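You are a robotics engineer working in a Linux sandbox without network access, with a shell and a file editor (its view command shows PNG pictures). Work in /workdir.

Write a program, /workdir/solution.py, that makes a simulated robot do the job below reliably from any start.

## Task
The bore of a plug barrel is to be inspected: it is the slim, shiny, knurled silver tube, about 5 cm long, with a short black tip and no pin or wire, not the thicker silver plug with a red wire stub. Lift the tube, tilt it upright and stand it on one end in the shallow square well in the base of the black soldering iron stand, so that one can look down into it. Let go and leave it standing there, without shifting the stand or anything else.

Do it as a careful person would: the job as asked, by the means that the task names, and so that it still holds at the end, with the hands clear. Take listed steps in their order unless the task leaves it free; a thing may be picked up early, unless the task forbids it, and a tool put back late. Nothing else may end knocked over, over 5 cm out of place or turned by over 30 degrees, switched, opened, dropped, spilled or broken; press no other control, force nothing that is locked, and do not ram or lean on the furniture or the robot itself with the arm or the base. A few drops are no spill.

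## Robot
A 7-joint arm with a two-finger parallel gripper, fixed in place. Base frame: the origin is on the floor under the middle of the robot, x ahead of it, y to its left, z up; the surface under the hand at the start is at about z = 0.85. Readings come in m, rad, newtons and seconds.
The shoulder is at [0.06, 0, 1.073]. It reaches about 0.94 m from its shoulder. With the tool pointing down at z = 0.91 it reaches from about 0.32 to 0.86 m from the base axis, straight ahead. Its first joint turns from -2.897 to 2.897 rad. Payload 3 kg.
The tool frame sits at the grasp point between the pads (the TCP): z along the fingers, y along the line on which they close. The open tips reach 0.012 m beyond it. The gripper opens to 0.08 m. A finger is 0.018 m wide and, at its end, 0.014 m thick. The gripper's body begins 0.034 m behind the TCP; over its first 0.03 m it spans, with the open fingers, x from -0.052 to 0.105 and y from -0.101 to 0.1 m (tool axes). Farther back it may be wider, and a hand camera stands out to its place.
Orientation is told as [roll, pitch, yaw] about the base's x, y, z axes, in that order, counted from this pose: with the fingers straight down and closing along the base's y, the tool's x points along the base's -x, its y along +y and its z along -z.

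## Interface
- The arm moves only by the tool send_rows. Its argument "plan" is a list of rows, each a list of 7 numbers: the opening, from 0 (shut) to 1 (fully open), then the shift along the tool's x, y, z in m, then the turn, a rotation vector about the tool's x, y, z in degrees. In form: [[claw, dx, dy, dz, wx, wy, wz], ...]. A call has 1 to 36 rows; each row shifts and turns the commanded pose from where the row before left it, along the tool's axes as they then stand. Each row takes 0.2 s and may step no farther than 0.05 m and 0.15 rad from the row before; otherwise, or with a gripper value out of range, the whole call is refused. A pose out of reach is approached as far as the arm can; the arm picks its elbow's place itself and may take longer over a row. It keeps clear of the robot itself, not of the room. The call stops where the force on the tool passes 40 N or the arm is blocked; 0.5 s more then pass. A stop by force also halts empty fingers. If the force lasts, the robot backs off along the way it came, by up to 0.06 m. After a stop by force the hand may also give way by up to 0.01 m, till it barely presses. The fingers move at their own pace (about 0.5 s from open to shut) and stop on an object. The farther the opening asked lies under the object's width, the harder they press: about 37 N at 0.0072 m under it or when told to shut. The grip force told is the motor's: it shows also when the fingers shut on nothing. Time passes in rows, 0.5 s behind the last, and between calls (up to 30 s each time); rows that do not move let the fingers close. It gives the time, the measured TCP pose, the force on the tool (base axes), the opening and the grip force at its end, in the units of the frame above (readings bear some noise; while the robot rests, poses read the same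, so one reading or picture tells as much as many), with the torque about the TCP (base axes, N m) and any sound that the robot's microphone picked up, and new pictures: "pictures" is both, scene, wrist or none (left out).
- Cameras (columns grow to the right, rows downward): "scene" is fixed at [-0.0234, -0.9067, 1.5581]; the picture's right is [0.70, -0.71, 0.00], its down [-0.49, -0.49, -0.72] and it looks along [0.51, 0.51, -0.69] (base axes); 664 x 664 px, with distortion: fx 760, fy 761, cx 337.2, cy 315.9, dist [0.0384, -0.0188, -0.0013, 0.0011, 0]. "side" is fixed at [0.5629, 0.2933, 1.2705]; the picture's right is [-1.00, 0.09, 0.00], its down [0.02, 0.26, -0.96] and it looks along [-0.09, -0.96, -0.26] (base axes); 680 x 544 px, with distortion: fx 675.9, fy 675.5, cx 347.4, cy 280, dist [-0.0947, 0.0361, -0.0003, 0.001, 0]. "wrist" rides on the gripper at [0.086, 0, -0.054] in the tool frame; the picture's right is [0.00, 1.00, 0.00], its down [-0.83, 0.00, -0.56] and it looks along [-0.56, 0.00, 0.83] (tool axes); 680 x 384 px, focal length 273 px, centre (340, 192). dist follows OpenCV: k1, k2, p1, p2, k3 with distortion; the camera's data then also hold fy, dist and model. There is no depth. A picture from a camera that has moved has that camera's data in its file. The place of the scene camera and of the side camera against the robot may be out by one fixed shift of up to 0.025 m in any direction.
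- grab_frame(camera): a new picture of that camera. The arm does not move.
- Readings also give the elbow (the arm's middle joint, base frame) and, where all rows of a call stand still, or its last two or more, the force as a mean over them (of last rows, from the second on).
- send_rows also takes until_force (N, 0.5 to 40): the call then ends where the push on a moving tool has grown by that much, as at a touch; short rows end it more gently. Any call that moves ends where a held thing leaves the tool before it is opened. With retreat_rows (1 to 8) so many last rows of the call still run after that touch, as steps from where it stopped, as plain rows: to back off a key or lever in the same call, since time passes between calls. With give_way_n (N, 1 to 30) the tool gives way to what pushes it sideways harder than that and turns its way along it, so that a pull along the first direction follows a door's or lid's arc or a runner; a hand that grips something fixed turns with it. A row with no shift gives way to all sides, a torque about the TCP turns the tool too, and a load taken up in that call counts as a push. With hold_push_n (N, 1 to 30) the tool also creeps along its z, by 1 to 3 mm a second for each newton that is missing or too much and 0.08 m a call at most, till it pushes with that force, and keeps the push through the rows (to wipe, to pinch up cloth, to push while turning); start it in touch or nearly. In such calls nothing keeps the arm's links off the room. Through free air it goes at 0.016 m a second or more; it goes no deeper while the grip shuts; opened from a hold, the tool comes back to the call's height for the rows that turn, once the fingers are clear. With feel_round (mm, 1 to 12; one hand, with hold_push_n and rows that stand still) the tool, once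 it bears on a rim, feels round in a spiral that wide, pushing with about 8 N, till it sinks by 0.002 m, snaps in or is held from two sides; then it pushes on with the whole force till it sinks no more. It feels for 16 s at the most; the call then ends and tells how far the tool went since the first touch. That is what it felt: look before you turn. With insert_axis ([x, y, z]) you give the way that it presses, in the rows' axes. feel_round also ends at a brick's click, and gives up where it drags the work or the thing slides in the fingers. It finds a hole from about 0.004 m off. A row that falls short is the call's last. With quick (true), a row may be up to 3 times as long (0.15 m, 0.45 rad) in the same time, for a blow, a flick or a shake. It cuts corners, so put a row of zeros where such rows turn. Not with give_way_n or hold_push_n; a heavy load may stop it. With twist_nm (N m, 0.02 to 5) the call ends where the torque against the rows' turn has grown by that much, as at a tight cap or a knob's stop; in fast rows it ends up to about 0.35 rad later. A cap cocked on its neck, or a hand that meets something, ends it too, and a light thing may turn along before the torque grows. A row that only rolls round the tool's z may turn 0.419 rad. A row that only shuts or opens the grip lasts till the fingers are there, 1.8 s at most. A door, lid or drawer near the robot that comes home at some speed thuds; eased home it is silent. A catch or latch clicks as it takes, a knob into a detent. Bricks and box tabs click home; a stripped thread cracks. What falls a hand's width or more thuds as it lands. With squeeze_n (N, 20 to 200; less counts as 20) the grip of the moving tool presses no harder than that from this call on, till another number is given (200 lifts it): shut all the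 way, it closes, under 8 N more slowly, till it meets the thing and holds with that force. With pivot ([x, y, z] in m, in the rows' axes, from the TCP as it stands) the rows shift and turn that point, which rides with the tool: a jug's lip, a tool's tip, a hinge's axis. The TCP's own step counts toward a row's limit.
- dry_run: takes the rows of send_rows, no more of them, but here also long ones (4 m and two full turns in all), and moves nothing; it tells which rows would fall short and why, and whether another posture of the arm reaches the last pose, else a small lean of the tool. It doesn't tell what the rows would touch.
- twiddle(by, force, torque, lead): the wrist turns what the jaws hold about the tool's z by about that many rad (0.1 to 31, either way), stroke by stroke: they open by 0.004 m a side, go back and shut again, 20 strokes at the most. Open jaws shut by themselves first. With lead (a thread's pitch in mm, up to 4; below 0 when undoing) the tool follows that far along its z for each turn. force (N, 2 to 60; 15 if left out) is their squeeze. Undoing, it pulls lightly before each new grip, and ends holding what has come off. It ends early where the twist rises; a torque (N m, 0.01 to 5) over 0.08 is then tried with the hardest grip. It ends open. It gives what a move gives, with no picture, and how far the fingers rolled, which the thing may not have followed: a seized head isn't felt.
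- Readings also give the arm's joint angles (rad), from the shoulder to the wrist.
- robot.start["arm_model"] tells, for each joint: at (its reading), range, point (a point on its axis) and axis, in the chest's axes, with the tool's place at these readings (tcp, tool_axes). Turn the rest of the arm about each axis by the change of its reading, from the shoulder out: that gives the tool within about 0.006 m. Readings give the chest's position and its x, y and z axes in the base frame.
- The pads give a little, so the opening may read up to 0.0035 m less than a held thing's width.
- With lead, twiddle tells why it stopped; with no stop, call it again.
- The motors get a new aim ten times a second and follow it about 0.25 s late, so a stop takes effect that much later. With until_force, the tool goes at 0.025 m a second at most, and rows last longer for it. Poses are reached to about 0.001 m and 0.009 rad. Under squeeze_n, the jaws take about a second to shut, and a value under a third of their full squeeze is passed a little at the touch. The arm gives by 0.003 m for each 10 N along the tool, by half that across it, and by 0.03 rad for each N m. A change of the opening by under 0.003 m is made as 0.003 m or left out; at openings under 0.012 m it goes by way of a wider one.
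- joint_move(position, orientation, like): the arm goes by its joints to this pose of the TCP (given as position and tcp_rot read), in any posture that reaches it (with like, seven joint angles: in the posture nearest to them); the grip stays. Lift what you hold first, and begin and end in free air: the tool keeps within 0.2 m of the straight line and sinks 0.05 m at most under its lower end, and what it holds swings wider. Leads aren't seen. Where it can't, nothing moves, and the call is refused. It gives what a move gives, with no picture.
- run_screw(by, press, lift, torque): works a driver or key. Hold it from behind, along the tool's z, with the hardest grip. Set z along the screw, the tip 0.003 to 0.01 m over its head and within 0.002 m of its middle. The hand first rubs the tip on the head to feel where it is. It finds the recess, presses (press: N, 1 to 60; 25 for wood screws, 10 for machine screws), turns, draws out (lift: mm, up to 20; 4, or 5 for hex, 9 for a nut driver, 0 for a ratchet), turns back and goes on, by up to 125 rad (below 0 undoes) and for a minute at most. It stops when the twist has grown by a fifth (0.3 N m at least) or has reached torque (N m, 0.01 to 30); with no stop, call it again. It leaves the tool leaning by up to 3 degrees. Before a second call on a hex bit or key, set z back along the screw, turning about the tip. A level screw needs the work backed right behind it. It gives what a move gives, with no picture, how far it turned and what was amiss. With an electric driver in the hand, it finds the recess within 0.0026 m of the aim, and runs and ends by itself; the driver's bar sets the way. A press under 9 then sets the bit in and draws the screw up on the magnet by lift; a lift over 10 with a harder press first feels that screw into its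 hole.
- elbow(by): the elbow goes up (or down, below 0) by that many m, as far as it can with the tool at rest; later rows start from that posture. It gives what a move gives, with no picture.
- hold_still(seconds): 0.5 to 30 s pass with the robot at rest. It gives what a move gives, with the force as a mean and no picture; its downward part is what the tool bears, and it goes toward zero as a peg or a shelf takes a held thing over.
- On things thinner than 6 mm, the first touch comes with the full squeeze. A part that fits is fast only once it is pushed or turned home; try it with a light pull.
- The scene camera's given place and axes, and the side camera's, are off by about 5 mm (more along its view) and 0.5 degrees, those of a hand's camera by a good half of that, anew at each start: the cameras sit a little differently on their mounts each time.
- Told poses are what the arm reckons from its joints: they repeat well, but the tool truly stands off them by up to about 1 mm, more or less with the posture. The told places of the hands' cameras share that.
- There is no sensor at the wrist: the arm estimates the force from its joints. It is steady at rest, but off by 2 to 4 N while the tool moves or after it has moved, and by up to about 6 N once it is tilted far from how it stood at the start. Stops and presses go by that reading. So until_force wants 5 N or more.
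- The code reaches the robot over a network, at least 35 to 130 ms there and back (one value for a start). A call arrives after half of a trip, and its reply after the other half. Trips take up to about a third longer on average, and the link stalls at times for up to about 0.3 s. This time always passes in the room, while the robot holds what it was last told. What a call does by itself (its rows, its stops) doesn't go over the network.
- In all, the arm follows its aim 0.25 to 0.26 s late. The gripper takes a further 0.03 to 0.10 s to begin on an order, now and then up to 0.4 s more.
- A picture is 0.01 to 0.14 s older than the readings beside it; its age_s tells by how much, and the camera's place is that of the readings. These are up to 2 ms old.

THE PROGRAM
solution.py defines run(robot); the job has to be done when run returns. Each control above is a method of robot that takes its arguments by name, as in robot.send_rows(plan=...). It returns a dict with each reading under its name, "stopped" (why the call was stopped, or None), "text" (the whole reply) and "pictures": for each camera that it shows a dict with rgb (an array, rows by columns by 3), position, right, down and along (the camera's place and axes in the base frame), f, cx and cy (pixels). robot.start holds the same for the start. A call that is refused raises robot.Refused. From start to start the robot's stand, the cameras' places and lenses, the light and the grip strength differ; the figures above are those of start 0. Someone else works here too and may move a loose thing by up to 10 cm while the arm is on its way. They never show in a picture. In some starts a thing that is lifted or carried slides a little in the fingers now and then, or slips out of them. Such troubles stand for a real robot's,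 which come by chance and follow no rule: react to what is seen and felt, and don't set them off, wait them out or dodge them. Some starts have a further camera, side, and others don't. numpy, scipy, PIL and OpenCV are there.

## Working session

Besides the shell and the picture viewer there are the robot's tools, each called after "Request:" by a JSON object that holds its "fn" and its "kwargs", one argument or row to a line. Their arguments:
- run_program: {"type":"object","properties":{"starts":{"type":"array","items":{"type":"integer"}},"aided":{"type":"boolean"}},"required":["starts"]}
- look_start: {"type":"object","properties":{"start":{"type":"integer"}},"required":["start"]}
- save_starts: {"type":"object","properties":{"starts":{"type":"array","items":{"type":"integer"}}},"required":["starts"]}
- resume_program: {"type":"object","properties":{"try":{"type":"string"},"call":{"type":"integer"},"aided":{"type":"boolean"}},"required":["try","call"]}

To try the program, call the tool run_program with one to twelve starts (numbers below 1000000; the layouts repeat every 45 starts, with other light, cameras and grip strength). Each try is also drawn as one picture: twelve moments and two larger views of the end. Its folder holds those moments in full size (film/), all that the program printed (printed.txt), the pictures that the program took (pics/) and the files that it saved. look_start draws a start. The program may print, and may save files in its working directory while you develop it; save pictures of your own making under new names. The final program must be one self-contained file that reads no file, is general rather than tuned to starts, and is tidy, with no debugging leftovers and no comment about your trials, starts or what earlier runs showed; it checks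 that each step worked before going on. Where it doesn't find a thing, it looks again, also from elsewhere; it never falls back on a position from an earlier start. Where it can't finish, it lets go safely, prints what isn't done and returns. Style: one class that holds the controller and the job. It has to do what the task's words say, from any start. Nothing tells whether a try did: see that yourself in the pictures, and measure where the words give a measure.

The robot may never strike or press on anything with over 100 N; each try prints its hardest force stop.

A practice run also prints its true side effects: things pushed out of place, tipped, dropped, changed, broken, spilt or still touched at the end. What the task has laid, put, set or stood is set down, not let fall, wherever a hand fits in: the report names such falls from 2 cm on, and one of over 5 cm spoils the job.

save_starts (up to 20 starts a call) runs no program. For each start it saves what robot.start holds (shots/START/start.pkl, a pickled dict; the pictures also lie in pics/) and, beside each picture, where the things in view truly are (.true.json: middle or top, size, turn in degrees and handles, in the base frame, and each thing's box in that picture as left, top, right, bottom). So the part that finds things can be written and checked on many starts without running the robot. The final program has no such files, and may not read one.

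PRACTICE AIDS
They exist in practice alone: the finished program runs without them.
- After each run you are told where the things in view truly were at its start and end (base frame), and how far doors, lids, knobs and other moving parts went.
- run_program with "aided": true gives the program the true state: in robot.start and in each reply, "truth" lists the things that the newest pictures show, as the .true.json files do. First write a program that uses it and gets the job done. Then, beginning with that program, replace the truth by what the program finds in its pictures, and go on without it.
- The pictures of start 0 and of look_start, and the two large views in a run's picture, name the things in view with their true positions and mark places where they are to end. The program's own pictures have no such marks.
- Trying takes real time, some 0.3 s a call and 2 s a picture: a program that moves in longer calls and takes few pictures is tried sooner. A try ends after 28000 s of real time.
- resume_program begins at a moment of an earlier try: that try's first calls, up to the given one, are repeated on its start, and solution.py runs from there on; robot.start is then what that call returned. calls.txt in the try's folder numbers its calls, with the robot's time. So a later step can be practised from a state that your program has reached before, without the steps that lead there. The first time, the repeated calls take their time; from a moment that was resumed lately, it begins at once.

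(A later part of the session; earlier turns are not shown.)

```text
truly, at the end (base frame, m): knurled plug barrel middle [0.418, -0.668, 0.885], turned 9.0 degrees; iron stand sponge well top [0.419, -0.667, 0.861], turned 167.0 degrees; soldering iron cord middle [0.381, -0.609, 0.856]; soldering iron stand middle [0.461, -0.677, 0.906], turned 167.0 degrees; new brass piezo disc middle [0.159, -0.555, 0.85], turned -135.0 degrees; jack plug of the blue cable middle [0.408, -0.812, 0.857], turned -157.0 degrees; clear plastic tub middle [0.49, -0.531, 0.879], turned -135.0 degrees; taped red lead middle [0.49, -0.53, 0.862], turned -135.0 degrees; string of hot glue middle [0.516, -0.589, 0.851], turned -135.0 degrees; blue microphone cable middle [0.537, -0.699, 0.854]; test amplifier middle [0.166, -0.873, 0.873], turned -135.0 degrees; small jack plug middle [0.442, -0.419, 0.855], turned -141.0 degrees; taped splice middle [0.574, -0.603, 0.853], turned -135.0 degrees; twin lead middle [0.554, -0.524, 0.852]; thick black insulation offcut middle [0.561, -0.528, 0.852], turned -135.0 degrees; three-wire harness middle [0.574, -0.737, 0.856]
truly, parts that move: pliers arm turns from 0 (shut) to 30 (open) degrees: -0 at the start, -0 to -0 on the way, -0 at the end; recorder gain minus key slides from 0 (shut) to 1 (open) mm: -0 at the start, -0 to -0 on the way, -0 at the end; recorder gain plus key slides from 0 (shut) to 1 (open) mm: -0 at the start, -0 to -0 on the way, -0 at the end; sprung tester contact slides from 0 (shut) to 3 (open) mm: -0 at the start, -0 to -0 on the way, -0 at the end; wire stripper lever turns from 0 (shut) to 11 (open) degrees: -0 at the start, -0 to -0 on the way, -0 at the end; recorder play key slides from 0 (shut) to 1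 (open) mm: -0 at the start, -0 to -0 on the way, -0 at the end; recorder erase key slides from 0 (shut) to 1 (open) mm: -0 at the start, -0 to -0 on the way, -0 at the end; recorder mark key slides from 0 (shut) to 1 (open) mm: -0 at the start, -0 to -0 on the way, -0 at the end
Done: the tube stands upright in the well.

start 211: the program ran to its end; ended at 88 s after 49 calls; force stops 0; side effects: none; picture: runs/019_start211/film.png
truly, at the start (base frame, m): knurled plug barrel middle [0.679, -0.487, 0.857], turned 86.0 degrees; iron stand sponge well top [0.384, -0.703, 0.861], turned 167.0 degrees; usb plug middle [0.495, -0.324, 0.854], turned 7.0 degrees; pliers arm middle [0.612, -0.275, 0.854], turned to -0.0 degrees (shut 0.0, open 30.0); usb lead middle [0.569, -0.342, 0.853]; mini usb plug middle [0.454, -0.401, 0.854], turned -61.0 degrees; small clear bag middle [0.531, -0.384, 0.85], its own corners [[0.541, -0.328, 0.85], [0.475, -0.398, 0.85], [0.52, -0.44, 0.85], [0.586, -0.371, 0.85]], 100% lying open; long-nose pliers middle [0.64, -0.281, 0.854], turned -135.0 degrees; soldering iron middle [0.633, -0.301, 0.871], turned 92.0 degrees; recorder power key middle [0.536, -0.442, 0.879], slid to -0.0 (shut 0.0, open 0.001); recorder file key middle [0.548, -0.439, 0.879], slid to -0.0 (shut 0.0, open 0.001); recorder mark key middle [0.559, -0.437, 0.879], slid to -0.0 (shut 0.0, open 0.001); recorder erase key middle [0.571, -0.434, 0.88], slid to -0.0 (shut 0.0, open 0.001); recorder gain minus key middle [0.54, -0.458, 0.879], slid to -0.0 (shut 0.0, open 0.001); recorder gain plus key middle [0.551, -0.455, 0.879], slid to -0.0 (shut 0.0, open 0.001); pocket audio recorder middle [0.555, -0.441, 0.866], turned 13.0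 degrees
truly, at the end (base frame, m): knurled plug barrel middle [0.383, -0.704, 0.885], turned -17.0 degrees; iron stand sponge well top [0.384, -0.703, 0.861], turned 167.0 degrees; soldering iron cord middle [0.345, -0.645, 0.856]; soldering iron stand middle [0.425, -0.712, 0.906], turned 167.0 degrees; new brass piezo disc middle [0.124, -0.59, 0.85], turned -135.0 degrees; clear plastic tub middle [0.454, -0.567, 0.879], turned -135.0 degrees; jack plug of the blue cable middle [0.372, -0.847, 0.857], turned -157.0 degrees; taped red lead middle [0.454, -0.566, 0.862], turned -135.0 degrees; string of hot glue middle [0.481, -0.625, 0.851], turned -135.0 degrees; amplifier gain knob middle [0.148, -0.887, 0.903], turned to 0.0 degrees (shut 0.0, open 270.0); brass tip cleaner middle [0.046, -0.697, 0.859], turned -135.0 degrees; tip cleaner tray middle [0.046, -0.697, 0.854], turned -135.0 degrees; blue microphone cable middle [0.501, -0.735, 0.854]; small jack plug middle [0.406, -0.454, 0.855], turned -142.0 degrees; test amplifier middle [0.131, -0.909, 0.873], turned -135.0 degrees; taped splice middle [0.538, -0.639, 0.853], turned -135.0 degrees
truly, parts that move: pliers arm turns from 0 (shut) to 30 (open) degrees: -0 at the start, -0 to -0 on the way, -0 at the end; recorder power key slides from 0 (shut) to 1 (open) mm: -0 at the start, -0 to -0 on the way, -0 at the end; recorder file key slides from 0 (shut) to 1 (open) mm: -0 at the start, -0 to -0 on the way, -0 at the end; recorder mark key slides from 0 (shut) to 1 (open) mm: -0 at the start, -0 to -0 on the way, -0 at the end; recorder erase key slides from 0 (shut) to 1 (open) mm: -0 at the start, -0 to -0 on the way, -0 at the end; recorder gain minus key slides from 0 (shut) to 1 (open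) mm: -0 at the start, -0 to -0 on the way, -0 at the end; recorder gain plus key slides from 0 (shut) to 1 (open) mm: -0 at the start, -0 to -0 on the way, -0 at the end; sprung tester contact slides from 0 (shut) to 3 (open) mm: -0 at the start, -0 to -0 on the way, -0 at the end
Done: the tube stands upright in the well.
```

```bash
cd /workdir && wc -l core.py && sed -n 1,330p core.py
```

```text
760 core.py
"""Stands the knurled plug barrel, bore up, in the well of the soldering iron stand.

Among other things the tube can only be taken from straight above, while the stand's coil only admits
a hand that comes in low from the front. So the tube is first carried to a bare part of the bench, taken
anew with the hand slanted, and then turned upright. Everything is found with the wrist camera, whose
mounting is measured from the finger pads.

A pose is [x, y, z, roll, pitch, yaw] and a place on the bench is [x, y, heading], in m and degrees.
The tube's heading runs from its mouth to its black tip, the stand's from its well to its coil.
"""
from types import SimpleNamespace

import cv2
import numpy as np
from scipy.ndimage import map_coordinates
from scipy.spatial.transform import Rotation

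MM = 0.001
UP = np.array([0.0, 0.0, 1.0])
BENCH = 0.85

# The robot.
SHOULDER = np.array([0.06, 0.0, 0.0])
FULL_OPEN = 0.08
REACH = (0.3, 0.9)
TRAVEL_REACH = 0.785
WRIST_MIDDLE, WRIST_PLAY = 45.0, 155.0
TOOL_DOWN = np.diag([-1.0, 1.0, -1.0])
EYE = np.array([0.0862, 0.0, -0.055])
EYE_AXES = np.array([[0, 1, 0], [-0.8268, 0, -0.5625], [-0.5625, 0, 0.8268]]).T

# The things.
TUBE_RADIUS = 7 * MM
TUBE_HALF = 23.8 * MM
WELL_FLOOR = 11 * MM
BASE_TOP = 21 * MM

# How the job is done.
TRAVEL_HEIGHT = BENCH + 0.14
CARRY_HEIGHT = BENCH + 0.09
HOVER_HEIGHT = BENCH + 0.065
SLANT = 30.0
SLACK = 3.5 * MM
SLEEVE, KNURL, NECK = -18 * MM, -4 * MM, 14 * MM
# The grips from above, in the order of trying: the point along the tube and the hand's turn against its heading.
GRIPS = ((SLEEVE, 0), (SLEEVE + 2 * MM, 0), (0, 90), (NECK, 0), (SLEEVE - 2 * MM, 0), (KNURL, 0), (KNURL, 180))
ATTEMPTS = 5


# Geometry

def unit(v):
    return v / np.maximum(np.linalg.norm(v, axis=-1, keepdims=True), 1e-9)


def level(heading):
    """The horizontal unit vector with this heading."""
    angle = np.radians(heading)
    return np.stack([np.cos(angle), np.sin(angle), 0 * angle], -1)


def heading_of(v):
    return np.degrees(np.arctan2(v[1], v[0]))


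def near(angle, middle):
    """The same direction as angle, counted within half a turn of middle."""
    return middle + (angle - middle + 180) % 360 - 180


def azimuth_of(point):
    return heading_of(point[:2] - SHOULDER[:2])


def radius_of(point):
    return np.linalg.norm(point[:2] - SHOULDER[:2])


def gap(place, other):
    return np.linalg.norm(place[:2] - other[:2])


def polar(radius, azimuth, height):
    return SHOULDER + radius * level(azimuth) + height * UP


def raised(place, height):
    """The point at this height over a place, or over each of several places."""
    return np.concatenate([place[..., :2], np.full_like(place[..., :1], height)], -1)


def at_height(pose, height):
    return np.r_[pose[:2], height, pose[3:]]


def tool_axes(pose):
    return Rotation.from_euler("xyz", pose[3:], degrees=True).as_matrix() @ TOOL_DOWN


def yaw_along(place, turn=0):
    """The hand's yaw that is turned by so much from a place's heading, or opposite where the wrist would end."""
    middle = azimuth_of(place) + WRIST_MIDDLE
    yaw = near(place[2] + turn, middle)
    return yaw if abs(yaw - middle) < WRIST_PLAY else near(yaw + 180, middle)


def grip_pose(place, along, roll, pitch, turn):
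    """The pose that has this point of the lying tube between the pads, with the tips just off the bench."""
    pose = np.r_[0, 0, 0, roll, pitch, near(place[2] + turn, azimuth_of(place) + WRIST_MIDDLE)]
    axes = tool_axes(pose)
    tips = np.abs(axes[2]) @ [9 * MM, 23 * MM, 12 * MM]
    depth = max(8 * MM, (tips + 1.5 * MM - TUBE_RADIUS) / -axes[2, 2])
    pose[:3] = raised(place, BENCH + TUBE_RADIUS) + along * level(place[2]) - depth * axes[:, 2]
    return pose


def span_of(grip):
    """The tube's size between the pads: its length where the hand is turned across it, else its diameter."""
    return 2 * (TUBE_HALF if abs(level(grip[-1])[1]) > 0.5 else TUBE_RADIUS)


def placing_pose(well, held, back, height):
    """The pose that has the held tube upright, its tip this far before the well's middle and over its floor."""
    mouth, axis = held
    pitch = np.degrees(np.arctan2(-axis[0], axis[2]))
    pose = np.r_[0, 0, 0, 0, pitch, near(well[2] + 180, azimuth_of(well) - 45)]
    tip = raised(well, BENCH + WELL_FLOOR + height) - back * level(well[2])
    pose[:3] = tip - tool_axes(pose) @ (mouth + 2 * TUBE_HALF * axis)
    return pose


def path_between(start, end, step):
    """Poses from start to end, at most a step and seven degrees apart, swinging round the shoulder."""
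    ends = np.array([[radius_of(pose), azimuth_of(pose), *pose[2:]] for pose in (start, end)])
    change = np.abs(ends[1] - ends[0])
    length = np.linalg.norm([change[0], ends[:, 0].max() * np.radians(change[1]), change[2]])
    count = int(max(length / step, change[3:].sum() / 7)) + 1
    return [np.r_[polar(*p[:3]), p[3:]] for p in np.linspace(*ends, count + 1)]


def block(*spans):
    """A grid of points in m. Each span is given in mm: a value, a list of values or (from, to, count)."""
    axes = [np.linspace(*span) if isinstance(span, tuple) else np.atleast_1d(span) for span in spans]
    return np.stack(np.meshgrid(*axes), -1).reshape(-1, len(spans)) * MM


def arc(along, radius, first, last, count):
    """Points in m on a circle round the first axis, given in mm and degrees."""
    angles = np.radians(np.linspace(first, last, count))
    return np.column_stack([np.full(count, along), radius * np.sin(angles), radius * np.cos(angles)]) * MM


def edges(*parts):
    """From pairs of (edge points, way to the brighter side): all the points, and their brighter neighbours."""
    return np.array([np.vstack([points for points, _ in parts]),
                     np.vstack([points + MM * unit(np.asarray(way, float)) for points, way in parts])])


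def placed(places, points):
    """Where points given as (ahead, left, up) lie in the base frame, for each of these places."""
    ahead = level(places[:, 2])
    return raised(places, BENCH)[:, None] + points @ np.stack([ahead, np.cross(UP, ahead), UP + 0 * ahead], -2)


# Shapes

# The outline of one pad when the gripper is wide open, in the tool frame.
PAD_EDGES = edges(
    (block(8.6, 49.4, (-4, 5.5, 8)), [0, 1, 0]),
    (block((-7.5, 6.5, 8), 48.1, -5.4), [0, 1, 0]),
    (block(-8.6, (41, 47.5, 8), -5.4), [-1, 0, 0]),
    (block(-8.6, 40, (-5, -1, 4)), [0, -1, 0]),
    (block(7.6, (41.5, 47.5, 8), 10.7), [0, 0, 1]))

# The tube, from its middle, as (towards the tip, aside, towards the camera). A zone is (look, weight, points):
# knurl, sleeve and tip, then bare wood beside it and beyond both ends, where a plug has its pin and wire.
TUBE_ZONES = (
    ("silver", 1.5, block((-9.5, 6, 6), (-4.5, 4.5, 4), 5.5)),
    ("grey", 1.0, block((-21, -13, 4), (-2.5, 2.5, 3), 5.5)),
    ("black", 1.5, block((13, 22, 5), (-2.5, 2.5, 3), 3)),
    ("wood", 0.6, block((-20, 20, 9), 9.5, 0)),
    ("wood", 0.6, block((-20, 20, 9), -9.5, 0)),
    ("wood", 0.6, block((-40, -34, 3), (-2, 2, 2), 0)),
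    ("wood", 0.6, block((33, 39, 3), (-2, 2, 2), 0)))
BORE = arc(-23.8, 4.7, 0, 337.5, 16)
TIP_END = arc(23.8, 4.7, -60, 60, 7)
TUBE_EDGES = edges(
    (BORE, BORE * [0, 1, 1]),
    (block((-9, 3, 5), 6.6, 0), [0, -1, 0]),
    (block((-9, 3, 5), -6.6, 0), [0, 1, 0]),
    (arc(8.8, 6.7, -60, 60, 9), [-1, 0, 0]),
    (block((14, 22, 4), 4.9, 0), [0, 1, 0]),
    (block((14, 22, 4), -4.9, 0), [0, -1, 0]),
    (TIP_END, TIP_END * [0.13, 1, 0.5]))
# Its cross sections: distance from the mouth and outer radius; and the inner radii at the mouth and the tip.
SECTIONS, SECTION_RADII = np.array([[0, 12.8, 22, 31.8, 47.6], [6.1, 6.6, 6.6, 6.6, 4.7]]) * MM
MOUTH_RADIUS, HOLE_RADIUS = 4.8 * MM, 2.5 * MM

# The stand, from the bench under the middle of its well, as (ahead, left, up): rim, back, well and nut.
STAND_ZONES = (
    ("black", 2.0, np.vstack([block(-28, (-36, 36, 7), 21), block((-20, 90, 9), [-37, 37], 21)])),
    ("black", 1.0, block((38, 90, 5), [-28, -18, 18, 28], 21)),
    ("slate", 1.0, block((-4, 24, 5), (-22, 22, 6), 11)),
    ("silver", 0.7, block((50, 60, 3), (-4, 6, 3), 24)))
STAND_SIDES = (
    (block(-31, (-36, 36, 14), 0), np.array([-1, 0, 0])),
    (block((-22, 76, 12), 42.5, 0), np.array([0, 1, 0])),
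    (block((-22, 76, 12), -42.5, 0), np.array([0, -1, 0])))

# The bench that the slanted hand and its camera come close to, and a margin round it.
HAND_ROOM = block((-140, 50, 48), (-45, 45, 24), 0)
HAND_MARGIN = block((-170, 90, 33), (-100, 100, 26), 0)


# Vision

def search(score, start, spread, rounds=6, count=250):
    """The best parameters near start and their mark; score marks many rows of parameters at once."""
    random = np.random.default_rng(0)
    best, cover = np.array(start, float), np.diag(np.square(spread))
    for _ in range(rounds):
        tries = np.vstack([best, random.multivariate_normal(best, cover, count)])
        marks = score(tries)
        elite = tries[np.argsort(marks)[-count // 12:]]
        best, cover = elite[-1], 0.15 * cover + np.cov(elite.T)
    return best, marks.max()


def classify(rgb):
    """Maps of how wooden, grey, silver, black and slate blue each pixel is, judged against the bench's colour."""
    def above(value, edge, softness):
        return 0.5 + 0.5 * np.tanh((value - edge) / softness)

    logs = np.log(rgb.astype(np.float32) + 8)
    tone = np.dstack([logs.mean(-1), logs[..., 1] - logs[..., 0], logs[..., 2] - logs[..., 0]])
    burnt = rgb[..., 0] > 250
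    warm = tone[(tone[..., 0] > 4.2) & (tone[..., 2] < -0.05) & ~burnt][::11]
    if len(warm) < 100:
        raise RuntimeError("the camera does not show the bench")
    bench = np.median(warm, 0)
    for _ in range(3):
        apart = np.linalg.norm(warm[:, 1:] - bench[1:], axis=1)
        bench = np.median(warm[apart <= max(0.08, apart.min())], 0)
    light = tone[..., 0] - bench[0]
    green, blue = (cv2.GaussianBlur(tone[..., k] - bench[k], (0, 0), 0.8) for k in (1, 2))
    wood = np.exp(-(green / 0.07) ** 2 - ((blue + 0.02) / 0.14) ** 2) * above(light, -1.4, 0.3)
    glare = cv2.medianBlur(np.uint8(rgb[..., 0] > 245), 9)
    grey = np.exp(-((green - 0.15) / 0.08) ** 2 - ((blue - 0.2) / 0.14) ** 2) * (1 - glare)
    return {"shade": np.log(rgb.mean(-1) + 40),
            "wood": np.maximum(wood, burnt & (rgb[..., 2] < 245)),
            "grey": grey,
            "silver": grey * above(cv2.GaussianBlur(light, (0, 0), 1.0), -0.7, 0.3),
            "black": above(-light, 0.9, 0.3),
            "slate": above(-light, 0.7, 0.3) * above(blue, 0.45, 0.1)}


def camera_axes(picture):
    return Rotation.from_matrix(np.transpose([picture["right"], picture["down"], picture["along"]])).as_matrix()


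def view_of(picture, mount):
    """A wrist picture's maps and camera, corrected by the mount's shift and roll."""
    axes = camera_axes(picture)
    return SimpleNamespace(
        rgb=picture["rgb"], maps=classify(picture["rgb"]),
        eye=np.array(picture["position"]) + axes @ mount[:3],
        axes=axes @ Rotation.from_euler("z", mount[3]).as_matrix(),
        focal=picture["f"], middle=np.array([picture["cx"], picture["cy"]]))


def project(view, points):
    local = (points - view.eye) @ view.axes
    return view.focal * local[..., :2] / np.maximum(local[..., 2:], MM) + view.middle


def sample(image, pixels):
    return map_coordinates(image, [pixels[..., 1], pixels[..., 0]], order=1, output=float)


def contrast(image, pixels, brighter, reach):
    """From -1 to 1: how much the image brightens across each pixel, towards its brighter neighbour."""
    step = reach * unit(brighter - pixels)
    return np.tanh((sample(image, pixels + step) - sample(image, pixels - step)) / 0.8)


def likeness(view, zones):
    """From 0 to 1: how well all the zones (look, weight, pixels) have their look."""
    logs = [np.log(sample(view.maps[look], pixels).mean(-1) + 0.03) for look, _, pixels in zones]
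    return np.exp(np.average(logs, 0, [weight for _, weight, _ in zones]))


def fit_mount(pictures):
    """The wrist camera's shift and roll on its mount, and a mark, from pictures with the gripper wide open."""
    shade = np.log(np.max([picture["rgb"] for picture in pictures], 0).mean(-1) + 40)
    focal, middle = pictures[0]["f"], [pictures[0]["cx"], pictures[0]["cy"]]
    pads = (np.concatenate([PAD_EDGES, PAD_EDGES * [1, -1, 1]], 1) - EYE) @ EYE_AXES

    def score(mounts, reach):
        local = (pads[:, None] - mounts[:, None, :3]) @ Rotation.from_euler("z", mounts[:, 3:]).as_matrix()
        return contrast(shade, *(focal * local[..., :2] / local[..., 2:] + middle), reach).mean(-1)

    tries = block((-12, 12, 17), (-12, 12, 17), (-22, 22, 23), 0)
    mount, _ = search(lambda x: score(x, 2.5), tries[score(tries, 4).argmax()], [MM, MM, 2 * MM, 0.005], 4, 500)
    return search(lambda x: score(x, 1), mount, [0.4 * MM, 0.4 * MM, MM, 0.005], 7, 500)


def guesses(view, look, height, spacing, score, count):
    """The most promising places, well apart or opposed, among those where the picture has this look."""
    rows, columns = np.nonzero(cv2.blur(view.maps[look], (5, 5))[::3, ::3] > 0.45)
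    rays = np.column_stack([(3.0 * np.column_stack([columns, rows]) - view.middle) / view.focal, np.ones(len(rows))])
    rays = rays @ view.axes.T
    rays *= (height - view.eye[2]) / np.minimum(rays[:, 2:], -MM)
    seeds = (view.eye + rays[np.linalg.norm(rays, axis=1) < 0.45])[:, :2]
    seeds = np.unique(np.round(seeds / spacing), axis=0) * spacing
    headings = np.arange(0.0, 360.0, 12.0)
    tries = np.column_stack([np.repeat(seeds, len(headings), 0), np.tile(headings, len(seeds))])
    if len(tries):
        tries = tries[np.argsort(-np.concatenate([score(part) for part in np.array_split(tries, 16)]))]
    chosen = []
    while len(tries) and len(chosen) < count:
        chosen.append(tries[0])
        offsets = tries - tries[0]
        tries = tries[(np.linalg.norm(offsets[:, :2], axis=1) > 5 * spacing) | (level(offsets[:, 2])[:, 0] < 0)]
    return chosen


def tube_pixels(view, middles, axes, points):
    aside = unit(np.cross(axes, view.eye - middles))
    return project(view, middles[:, None] + points @ np.stack([axes, aside, np.cross(aside, axes)], -2))
```

```bash
cd /workdir && sed -n 330,760p core.py
```

```text
def tube_likeness(view, middles, axes, zones=TUBE_ZONES):
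    return likeness(view, [(look, weight, tube_pixels(view, middles, axes, points)) for look, weight, points in zones])


def tube_outline(view, middles, axes):
    """How well the tube's edges show; those of the bore count only where it faces the camera."""
    marks = contrast(view.maps["shade"], *(tube_pixels(view, middles, axes, points) for points in TUBE_EDGES), 1.2)
    weights = np.ones_like(marks)
    weights[:, :len(BORE)] = np.clip((unit(middles - view.eye) * axes).sum(-1, keepdims=True) / 0.4, 0, 1)
    return np.average(marks, -1, weights)


def lying(places):
    return raised(places, BENCH + TUBE_RADIUS), level(places[..., 2])


def fit_tube(view, guess):
    """The place of the tube near a guess, and a mark: about 0.5 for the tube, under 0.3 for other things."""
    place, _ = search(lambda x: tube_likeness(view, *lying(x)), guess, [2 * MM, 2 * MM, 7], 4)
    place, outline = search(lambda x: tube_outline(view, *lying(x)), place, [1.2 * MM, 1.2 * MM, 3])
    return place, outline * tube_likeness(view, *lying(place[None]))[0]


def spot_tubes(view):
    places = guesses(view, "silver", BENCH + 2 * TUBE_RADIUS, 3 * MM, lambda x: tube_likeness(view, *lying(x)), 10)
    return [fit_tube(view, place) for place in places]


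def tube_leads(views):
    """Places within reach that are worth a closer look, the likeliest first."""
    leads = []
    for place, mark in sorted((pair for view in views for pair in spot_tubes(view)), key=lambda pair: -pair[1]):
        if mark > 0.18 and REACH[0] < radius_of(place) < REACH[1] and all(gap(place, lead) > 0.03 for lead in leads):
            leads.append(place)
    return leads[:3]


def stand_sides(view, places, margin):
    """The pixels of the base's outline and of points beyond it: its foot on a near side, its top on a far one."""
    for points, outward in STAND_SIDES:
        edge, beyond = placed(places, points), placed(places, points + margin * outward)
        lift = BASE_TOP * UP * (((view.eye - edge) * (beyond - edge)).sum(-1, keepdims=True) < 0)
        yield project(view, edge + lift), project(view, beyond + lift)


def stand_likeness(view, places):
    zones = [(look, weight, project(view, placed(places, points))) for look, weight, points in STAND_ZONES]
    return likeness(view, zones + [("wood", 0.6, beyond) for _, beyond in stand_sides(view, places, 9 * MM)])


def stand_outline(view, places):
    return np.mean([contrast(view.maps["shade"], *side, 2.5).mean(-1) for side in stand_sides(view, places, MM)], 0)


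def spot_stands(view):
    """Places of the well, each with a mark: about 0.5 for the stand, under 0.35 for other things."""
    found = []
    for guess in guesses(view, "black", BENCH + WELL_FLOOR, 8 * MM, lambda x: stand_likeness(view, x), 3):
        place, _ = search(lambda x: stand_likeness(view, x), guess, [5 * MM, 5 * MM, 6], 4)
        place, outline = search(lambda x: stand_outline(view, x), place, [2.5 * MM, 2.5 * MM, 2])
        found.append((place, outline * stand_likeness(view, place[None])[0]))
    return found


def best_of(found, least):
    """The place with the best mark, or None if that is under least."""
    place, mark = max(found, key=lambda pair: pair[1], default=(None, 0))
    return place if mark >= least else None


def fit_held(view, mouth, axis, across):
    """The held tube's mouth and axis, and a mark, from how it hides the bench, which also shows through its bore.

    The pads let it slide and turn only in the plane that is square to across.
    """
    frame = np.array([axis, np.cross(axis, across), across])
    patch = mouth + block(0, (-13, 17, 76), (-3, 3, 15)).reshape(76, 15, 3) @ frame
    pixels = np.minimum(project(view, patch), 2 * view.middle - 1)
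    colours = np.log(np.stack([sample(view.rgb[..., k], pixels) for k in range(3)], -1) + 8)
    off = colours - np.linspace(np.median(colours[:5], (0, 1)), np.median(colours[-5:], (0, 1)), 76)[:, None]
    plain = np.exp(-(off.mean(-1) / 0.15) ** 2 - ((off[..., 1] - off[..., 0]) / 0.06) ** 2).ravel() - 0.65
    eye, rays = frame @ (view.eye - mouth), (patch - view.eye).reshape(-1, 1, 3) @ frame.T
    hits = eye[1:] + rays[..., 1:] / rays[..., :1] * (SECTIONS - eye[0])[:, None]

    def score(slides):
        centres = slides[:, None, :1] + slides[:, None, 1:] * SECTIONS
        apart = np.hypot(hits[..., 0] - centres, hits[..., 1])
        past = (apart - SECTION_RADII).min(-1)
        through = np.minimum(MOUTH_RADIUS - apart[..., 0], HOLE_RADIUS - apart[..., -1])
        return (0.5 + 0.5 * np.tanh(np.maximum(past, through) / (0.3 * MM))) @ plain

    (shift, slope), mark = search(score, [0, 0], [2 * MM, 0.09], 5)
    return mouth + shift * frame[1], unit(axis + slope * frame[1]), mark / max(plain[plain > 0].sum(), 100)


def stands_upright(view, well):
    """Whether the tube is seen standing in the well with its mouth up."""
    middles = placed(well[None], block((-20, 20, 41), (-26, 26, 53), 0))[0] + (WELL_FLOOR + TUBE_HALF) * UP
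    axes = np.tile(-UP, (len(middles), 1))
    return (tube_outline(view, middles, axes) * tube_likeness(view, middles, axes, TUBE_ZONES[:1])).max() > 0.11


def bare_place(view, azimuth):
    """A place near this azimuth where the tube can be laid and taken with a slanted hand, or None."""
    choices = [(radius, turn) for radius in np.arange(0.44, 0.57, 0.02) for turn in range(-30, 31, 5)]
    places = np.array([[*polar(radius, azimuth + turn, 0)[:2], azimuth + turn - 75] for radius, turn in choices])
    taken = (cv2.blur(view.maps["wood"], (3, 3)) < 0.3) - 1.0
    room, margin = (1 + sample(taken, project(view, placed(places, points))).mean(-1)
                    for points in (HAND_ROOM, HAND_MARGIN))
    costs = 20 * room + margin + [0.2 * abs(radius - 0.46) + 0.001 * abs(turn) for radius, turn in choices]
    return places[costs.argmin()] if room[costs.argmin()] < 0.005 else None


class TubeJob:
    """The arm's controller and the job. A step that did not work raises RuntimeError, and the job begins anew."""

    def __init__(self, robot):
        self.robot = robot
        self.reading = robot.start
        self.pose = np.r_[robot.start["position"], np.degrees(robot.start["tcp_rot"])]
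        self.opening = FULL_OPEN
        self.mount = None       # the wrist camera's shift and roll
        self.well = None        # the stand's place
        self.bare = None        # where the tube is laid between the two grips
        self.leads = []         # places where the tube may be, the likeliest first
        self.grip = None        # while the tube is held: the point along it, the hand's roll, pitch and turn

    # Controller

    def rows_along(self, path):
        rows = []
        for start, end in zip(path, path[1:]):
            back = tool_axes(start).T
            turn = Rotation.from_matrix(back @ tool_axes(end)).as_rotvec(degrees=True)
            rows.append(np.r_[self.opening / FULL_OPEN, back @ (end[:3] - start[:3]), turn].tolist())
        return rows

    def adopt(self, position, angles):
        """Takes a measured pose as the commanded one."""
        self.pose = np.r_[position, near(angles, self.pose[3:])]

    def reaches(self, pose):
        plan = self.rows_along(path_between(self.pose, pose, 0.04))
        return "fall short" not in self.robot.dry_run(plan=plan)["text"]

    def move(self, pose, step=0.04, **options):
        """Moves towards a pose and tells whether the hand got there."""
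        path = path_between(self.pose, pose, step)
        for first in range(0, len(path) - 1, 24):
            stretch = path[first:first + 25]
            self.reading = self.robot.send_rows(plan=self.rows_along(stretch), **options)
            arrived = not self.reading["stopped"] and "out of reach" not in self.reading["text"]
            if arrived:
                self.pose = stretch[-1]
            else:
                self.adopt(self.reading["position"], np.degrees(self.reading["tcp_rot"]))
            self.check_hold()
            if not arrived:
                return False
        return True

    def go(self, pose, step=0.04):
        """Moves to a pose through free air."""
        if not self.move(pose, step):
            raise RuntimeError(f"the arm did not get through ({self.reading['stopped'] or 'out of reach'})")

    def shift(self, offset, step):
        self.go(self.pose + np.r_[offset, 0, 0, 0], step)

    def rise(self, height):
        if self.pose[2] < height - 2 * MM:
            self.move(at_height(self.pose, height), 0.02)

    def travel(self, pose):
        """Takes the empty hand over everything on the bench to a pose, or as near to it as it reaches."""
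        self.rise(TRAVEL_HEIGHT)
        radius = np.clip(radius_of(pose), REACH[0], TRAVEL_REACH)
        if not self.move(np.r_[polar(radius, azimuth_of(pose), pose[2]), pose[3:]]) and self.reading["stopped"]:
            raise RuntimeError(f"the arm did not get through ({self.reading['stopped']})")

    def lower(self, pose, force, step=2.5 * MM):
        """Sinks gently to a pose and tells whether it met something first. An early stop has to repeat to count."""
        last_stop = np.inf
        while not self.move(pose, step, until_force=force):
            if last_stop - self.pose[2] < 1.2 * MM or self.pose[2] - pose[2] < 2 * MM:
                return True
            last_stop = self.pose[2]
        return False

    def descend(self, pose, step):
        """Sinks gently to a pose and tells whether the way was free."""
        self.lower(pose, 7, step)
        return self.pose[2] - pose[2] < 2 * MM

    def rest(self, **options):
        self.reading = self.robot.send_rows(plan=[[self.opening / FULL_OPEN, 0, 0, 0, 0, 0, 0]], **options)
        self.check_hold()

    def set_opening(self, opening):
        if opening != self.opening:
            self.opening = opening
            self.rest()

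    def holds(self, grip):
        return -4.5 * MM < self.reading["gripper_width"] - span_of(grip) < 1.5 * MM

    def check_hold(self):
        if self.grip is not None and not self.holds(self.grip):
            self.grip, self.leads = None, [np.r_[self.pose[:2], azimuth_of(self.pose)]]
            raise RuntimeError("the tube slipped out of the fingers")

    def picture(self):
        """A wrist picture with the arm at rest. The hand's pose is taken from the camera's, so that both agree."""
        self.rest(pictures="wrist")
        picture = self.reading["pictures"]["wrist"]
        axes = camera_axes(picture) @ EYE_AXES.T
        angles = Rotation.from_matrix(axes @ TOOL_DOWN).as_euler("xyz", degrees=True)
        self.adopt(picture["position"] - axes @ EYE, angles)
        return picture

    def look(self):
        return view_of(self.picture(), self.mount)

    # Finding things

    def survey(self):
        """Yields the views of one stretch of the bench after another, round where the scene camera is aimed."""
        scene = self.robot.start["pictures"]["scene"]
        eye, along = np.array(scene["position"]), np.array(scene["along"])
        middle = azimuth_of(eye + along * (BENCH - eye[2]) / along[2])
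        for radius, turns in ((0.64, (36, 12, -12, -36)), (0.44, (-60, -20, 20, 60)), (0.68, (48, 24, 0, -24, -48))):
            pictures = []
            for turn in turns:
                self.travel(np.r_[polar(radius, middle + turn, BENCH + 0.19), 0, 0, middle + turn])
                self.set_opening(FULL_OPEN)
                pictures.append(self.picture())
            if self.mount is None:
                self.mount = best_of([fit_mount(pictures)], 0.38)
            if self.mount is not None:
                yield [view_of(picture, self.mount) for picture in pictures]

    def find_stand(self, stretches):
        for views in stretches:
            self.leads += tube_leads(views)
            well = best_of([pair for view in views for pair in spot_stands(view)], 0.38)
            if well is not None:
                return well
        raise RuntimeError("the soldering iron stand was not found")

    def find_bare_place(self):
        for turn in (8, 45, -30):
            azimuth = azimuth_of(self.well) + turn
            self.travel(np.r_[polar(0.42, azimuth, BENCH + 0.23), 0, 0, azimuth])
            place = bare_place(self.look(), azimuth)
            if place is not None:
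                return place
        raise RuntimeError("no bare part of the bench was found")

    def inspect(self, lead):
        """Looks at a lead from the robot's side, then along it into the mouth. Gives the tube's place, or None."""
        yaw = azimuth_of(lead)
        for looks in range(4):
            self.travel(np.r_[raised(lead, TRAVEL_HEIGHT) - 0.04 * level(yaw), 0, 0, yaw])
            view = self.look()
            found = spot_tubes(view) + [fit_tube(view, lead)]
            place = best_of(found, 0.27)
            if place is None:
                return None
            if looks and gap(place, lead) < 0.015 and abs(near(place[2] - lead[2], 0)) < 20:
                return best_of(found, 0.33)
            lead, yaw = place, yaw_along(place)
        return None

    def find_tube(self, stretches):
        """Follows the leads, and takes new ones from further stretches of the bench when they run out."""
        while True:
            while self.leads:
                place = self.inspect(self.leads[0])
                if place is not None:
                    self.leads = [place]
                    return place
                del self.leads[0]
            views = next(stretches, None)
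            if views is None:
                raise RuntimeError("the tube was not found")
            self.leads = tube_leads(views)

    # Handling the tube

    def grip_in_reach(self, place, along, turn):
        """This grip from above, leaning outward no more than the arm's reach demands."""
        yaw = yaw_along(place, turn)
        outward = level(azimuth_of(place) - yaw)
        for lean in (0, 6, 12, 18, 24):
            grip = along, np.clip(lean * outward[1], -6, 6), -lean * outward[0], yaw - place[2]
            if self.reaches(at_height(grip_pose(place, *grip), HOVER_HEIGHT)):
                return grip
        return None

    def take(self, expected, grip):
        """From just over the tube: measures its place, sinks round it, grips and lifts it. Gives the place, or None."""
        place = best_of([fit_tube(self.look(), expected)], 0.22)
        if place is None:
            return None
        pose, opening = grip_pose(place, *grip), self.opening
        self.go(at_height(pose, self.pose[2]), 0.015)
        if not self.descend(pose, 2.5 * MM):
            return None
        self.set_opening(0.0)
        if not self.holds(grip):
            self.set_opening(opening)
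            return None
        self.grip = grip
        self.rise(CARRY_HEIGHT)
        return place

    def pick_from_above(self, stretches):
        """Tries one grip after another, as the tube's neighbours may leave room for only some of them."""
        for along, turn in GRIPS:
            place = self.find_tube(stretches)
            grip = self.grip_in_reach(place, along, turn)
            if grip is None:
                continue
            hover = at_height(grip_pose(place, *grip), HOVER_HEIGHT)
            self.travel(at_height(hover, TRAVEL_HEIGHT))
            self.set_opening(span_of(grip) + SLACK)
            if self.descend(hover, 5 * MM) and self.take(place, grip) is not None:
                return
        raise RuntimeError("the fingers found no room round the tube")

    def lay_down(self):
        """Lays the held tube on the bare part of the bench and lifts the hand off it."""
        pose, span = grip_pose(self.bare, *self.grip), span_of(self.grip)
        self.rise(CARRY_HEIGHT)
        self.go(np.r_[pose[:2], CARRY_HEIGHT, self.pose[3:5], pose[5]])
        self.go(at_height(pose, CARRY_HEIGHT))
        self.lower(at_height(pose, pose[2] - 3 * MM), 5)
        self.grip, self.leads = None, [self.bare]
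        self.set_opening(span + SLACK)
        self.set_opening(span + 12 * MM)
        self.rise(HOVER_HEIGHT)

    def pick_slanted(self):
        """Takes the tube from the bare part of the bench. Gives its mouth and axis in the tool frame."""
        grip = KNURL, 0, -SLANT, 0
        self.set_opening(span_of(grip) + 12 * MM)
        self.go(at_height(grip_pose(self.bare, SLEEVE, 0, 0, 0), HOVER_HEIGHT))
        place = self.take(self.bare, grip)
        if place is None:
            raise RuntimeError("the slanted fingers did not get the tube")
        pose, (middle, axis) = grip_pose(place, *grip), lying(place)
        return np.array([middle - TUBE_HALF * axis - pose[:3], axis]) @ tool_axes(pose)

    def face_the_well(self, held):
        """Brings the tube upright before the stand, looks at both, and gives how the tube now sits in the hand."""
        self.go(np.r_[self.pose[:4], 90 - SLANT, self.pose[5]])
        for back in (0.1, 0.11, 0.09, 0.13):
            self.go(placing_pose(self.well, held, back, 0.04))
            view = self.look()
            well = best_of(spot_stands(view), 0.36)
            if well is None:
                continue
            moved, self.well = gap(well, self.well), well
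            axes = tool_axes(self.pose)
            mouth, axis, mark = fit_held(view, self.pose[:3] + axes @ held[0], axes @ held[1], axes[:, 1])
            seen = np.array([mouth - self.pose[:3], axis]) @ axes
            if moved < 0.02 and mark > 0.85 and seen[1] @ held[1] > np.cos(np.radians(12)):
                return seen
        raise RuntimeError("the tube and the well were not both seen as they should be")

    def stand_in_well(self, held):
        """Sets the tube down on the well's floor, lets go and draws the hand back along its fingers."""
        self.go(placing_pose(self.well, held, 0, 0.025), 0.025)
        touched = self.lower(placing_pose(self.well, held, 0, -6 * MM), 5)
        if not touched or self.pose[2] > placing_pose(self.well, held, 0, 0.75 * (BASE_TOP - WELL_FLOOR))[2]:
            self.go(placing_pose(self.well, held, 0, 0.03), 0.01)
            self.go(placing_pose(self.well, held, 0.1, 0.04), 0.025)
            raise RuntimeError("the tube did not come down on the well's floor")
        self.grip, self.leads = None, []
        self.set_opening(2 * TUBE_RADIUS + SLACK)
        self.set_opening(35 * MM)
        backward = -tool_axes(self.pose)[:, 2]
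        self.shift(0.05 * backward, 0.01)
        self.shift(0.07 * backward + 0.04 * UP, 0.025)

    def check_standing(self):
        for offset in (0 * UP, -0.02 * level(self.well[2]), 0.03 * UP):
            self.shift(offset, 0.025)
            if stands_upright(self.look(), self.well):
                return
        raise RuntimeError("the tube is not standing in the well")

    # The job

    def attempt(self):
        stretches = self.survey()
        self.well = self.find_stand(stretches)
        self.bare = self.find_bare_place()
        self.pick_from_above(stretches)
        self.lay_down()
        held = self.pick_slanted()
        self.stand_in_well(self.face_the_well(held))
        self.check_standing()

    def let_go(self):
        """Lays the tube down if it is still held, and lifts the hand clear."""
        for _ in range(3):
            try:
                if self.grip is not None:
                    self.lay_down()
                self.rise(TRAVEL_HEIGHT)
                return
            except Exception as trouble:
                print(f"While letting go: {trouble}.")

    def run(self):
        for _ in range(ATTEMPTS):
            try:
                self.attempt()
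                print("Done: the tube stands upright in the well.")
                return
            except Exception as trouble:
                print(f"Setback: {trouble}.")
                self.let_go()
        print("Not done: the tube is not standing in the well.")


def run(robot):
    TubeJob(robot).run()
```

```bash
cd /workdir && cat tail_log.py; echo ------; cat tail_fault.py; echo -----; ls; ls runs | tail -20
```

```text
# ---- development logging ----
import inspect as _inspect


class _Logged:
    def __init__(self, robot, hook=None):
        self._r, self.start, self.Refused, self.hook = robot, robot.start, robot.Refused, hook
        self.f, self.n = open("log.txt", "w"), 0

    def __getattr__(self, name):
        def call(**kw):
            stack = [f.function for f in _inspect.stack(0)[1:8] if f.function not in ("run", "attempt", "move", "<module>")]
            if self.hook and name == "send_rows":
                self.hook(self, stack, kw)
            r = getattr(self._r, name)(**kw)
            self.n += 1
            if name == "dry_run":
                self.f.write(f"{self.n} dry {r['text'][:150]!r}\n")
            else:
                t = [x for x in r.get("truth", []) if x["name"] == "knurled plug barrel"]
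                t = f" T{t[0]['centre']} tilt {t[0].get('tilt')} yaw {t[0].get('yaw')}" if t and kw.get("pictures") else ""
                snd = r["text"][r["text"].find("sound"):][:60].replace("\n", " ") if "sound" in r["text"] else ""
                self.f.write(f"{self.n} t={r['time_s']:.1f} {'<'.join(stack[:4])} p={np.round(r['position'], 4).tolist()} "
                             f"r={np.round(np.degrees(r['tcp_rot']), 1).tolist()} w={r['gripper_width']} F={r['contact_force']} "
                             f"{'OOR ' if 'out of reach' in r['text'] else ''}{(r['stopped'] or '')[:70]}{t} {snd}\n")
            self.f.flush()
            return r
        return call


HOOK = None


def run(robot):
    TubeJob(_Logged(robot, HOOK and HOOK(robot))).run()
------


def HOOK(robot):
    seed = int(abs(robot.start["position"][0] * 1e4 + robot.start["position"][1] * 7e4 + robot.start["pictures"]["wrist"]["rgb"].sum()))
    rng = np.random.default_rng(seed)
    kind = KINDS[rng.integers(len(KINDS))]
    state = {"done": False}
    print("FAULT", kind)
    g = globals()
    if kind == "blind_held":
        real, n = g["fit_held"], [0]
        def fake(*a):
            n[0] += 1
            m, ax, k = real(*a)
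            return m, ax, (0 if n[0] <= 4 else k)
        g["fit_held"] = fake
    if kind == "blind_tube":
        real, n = g["tube_leads"], [0]
        def fake(v):
            n[0] += 1
            L = real(v)
            return [p for p in L if abs(radius_of(p) - 0.785) > 0.02] if n[0] <= 3 else L
        g["tube_leads"] = fake
    where = {"lift1": ["rise", "take", "pick_from_above"], "carry": ["go", "lay_down"], "lift2": ["rise", "take", "pick_slanted"],
             "turn": ["go", "face_the_well"], "over": ["go", "stand_in_well"], "set": ["lower", "stand_in_well"]}.get(kind)

    def hook(L, stack, kw):
        if state["done"] or where is None or stack[:len(where)] != where:
            return
        state["done"] = True
        plan = kw["plan"]
        k = int(rng.integers(1, max(2, len(plan)))) if kind != "set" else 5
        L._r.send_rows(plan=plan[:k])
        r = L._r.send_rows(plan=[[0.25, 0, 0, 0, 0, 0, 0]])
        L._r.send_rows(plan=[[0, 0, 0, 0, 0, 0, 0]])
        L.f.write(f"DROP at {r['position']}\n")
        print("DROP at", r["position"])
        kw["plan"] = plan[k:] or [[0, 0, 0, 0, 0, 0, 0]]
    return hook
-----
ba.pkl
ba.py
base2.py
base_dev.py
cal.py
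cal0.pkl
cal1.pkl
cal2.pkl
cal2.py
cal3.py
collect1.py
core.py
dev.py
ev.py
fitdim.py
kin.py
lib.py
mont.py
mount.pkl
nomcam.py
old_collector.py
percept.py
pics
poses.pkl
rp.py
runs
shots
sol_v1.py
solution.py
start0
t.py
t2.py
tab.py
tail_fault.py
tail_log.py
v
017_start14
017_start15
017_start16
017_start9
018_start11
018_start12
018_start13
018_start15
019_start200
019_start201
019_start202
019_start203
019_start204
019_start205
019_start206
019_start207
019_start208
019_start209
019_start210
019_start211
```

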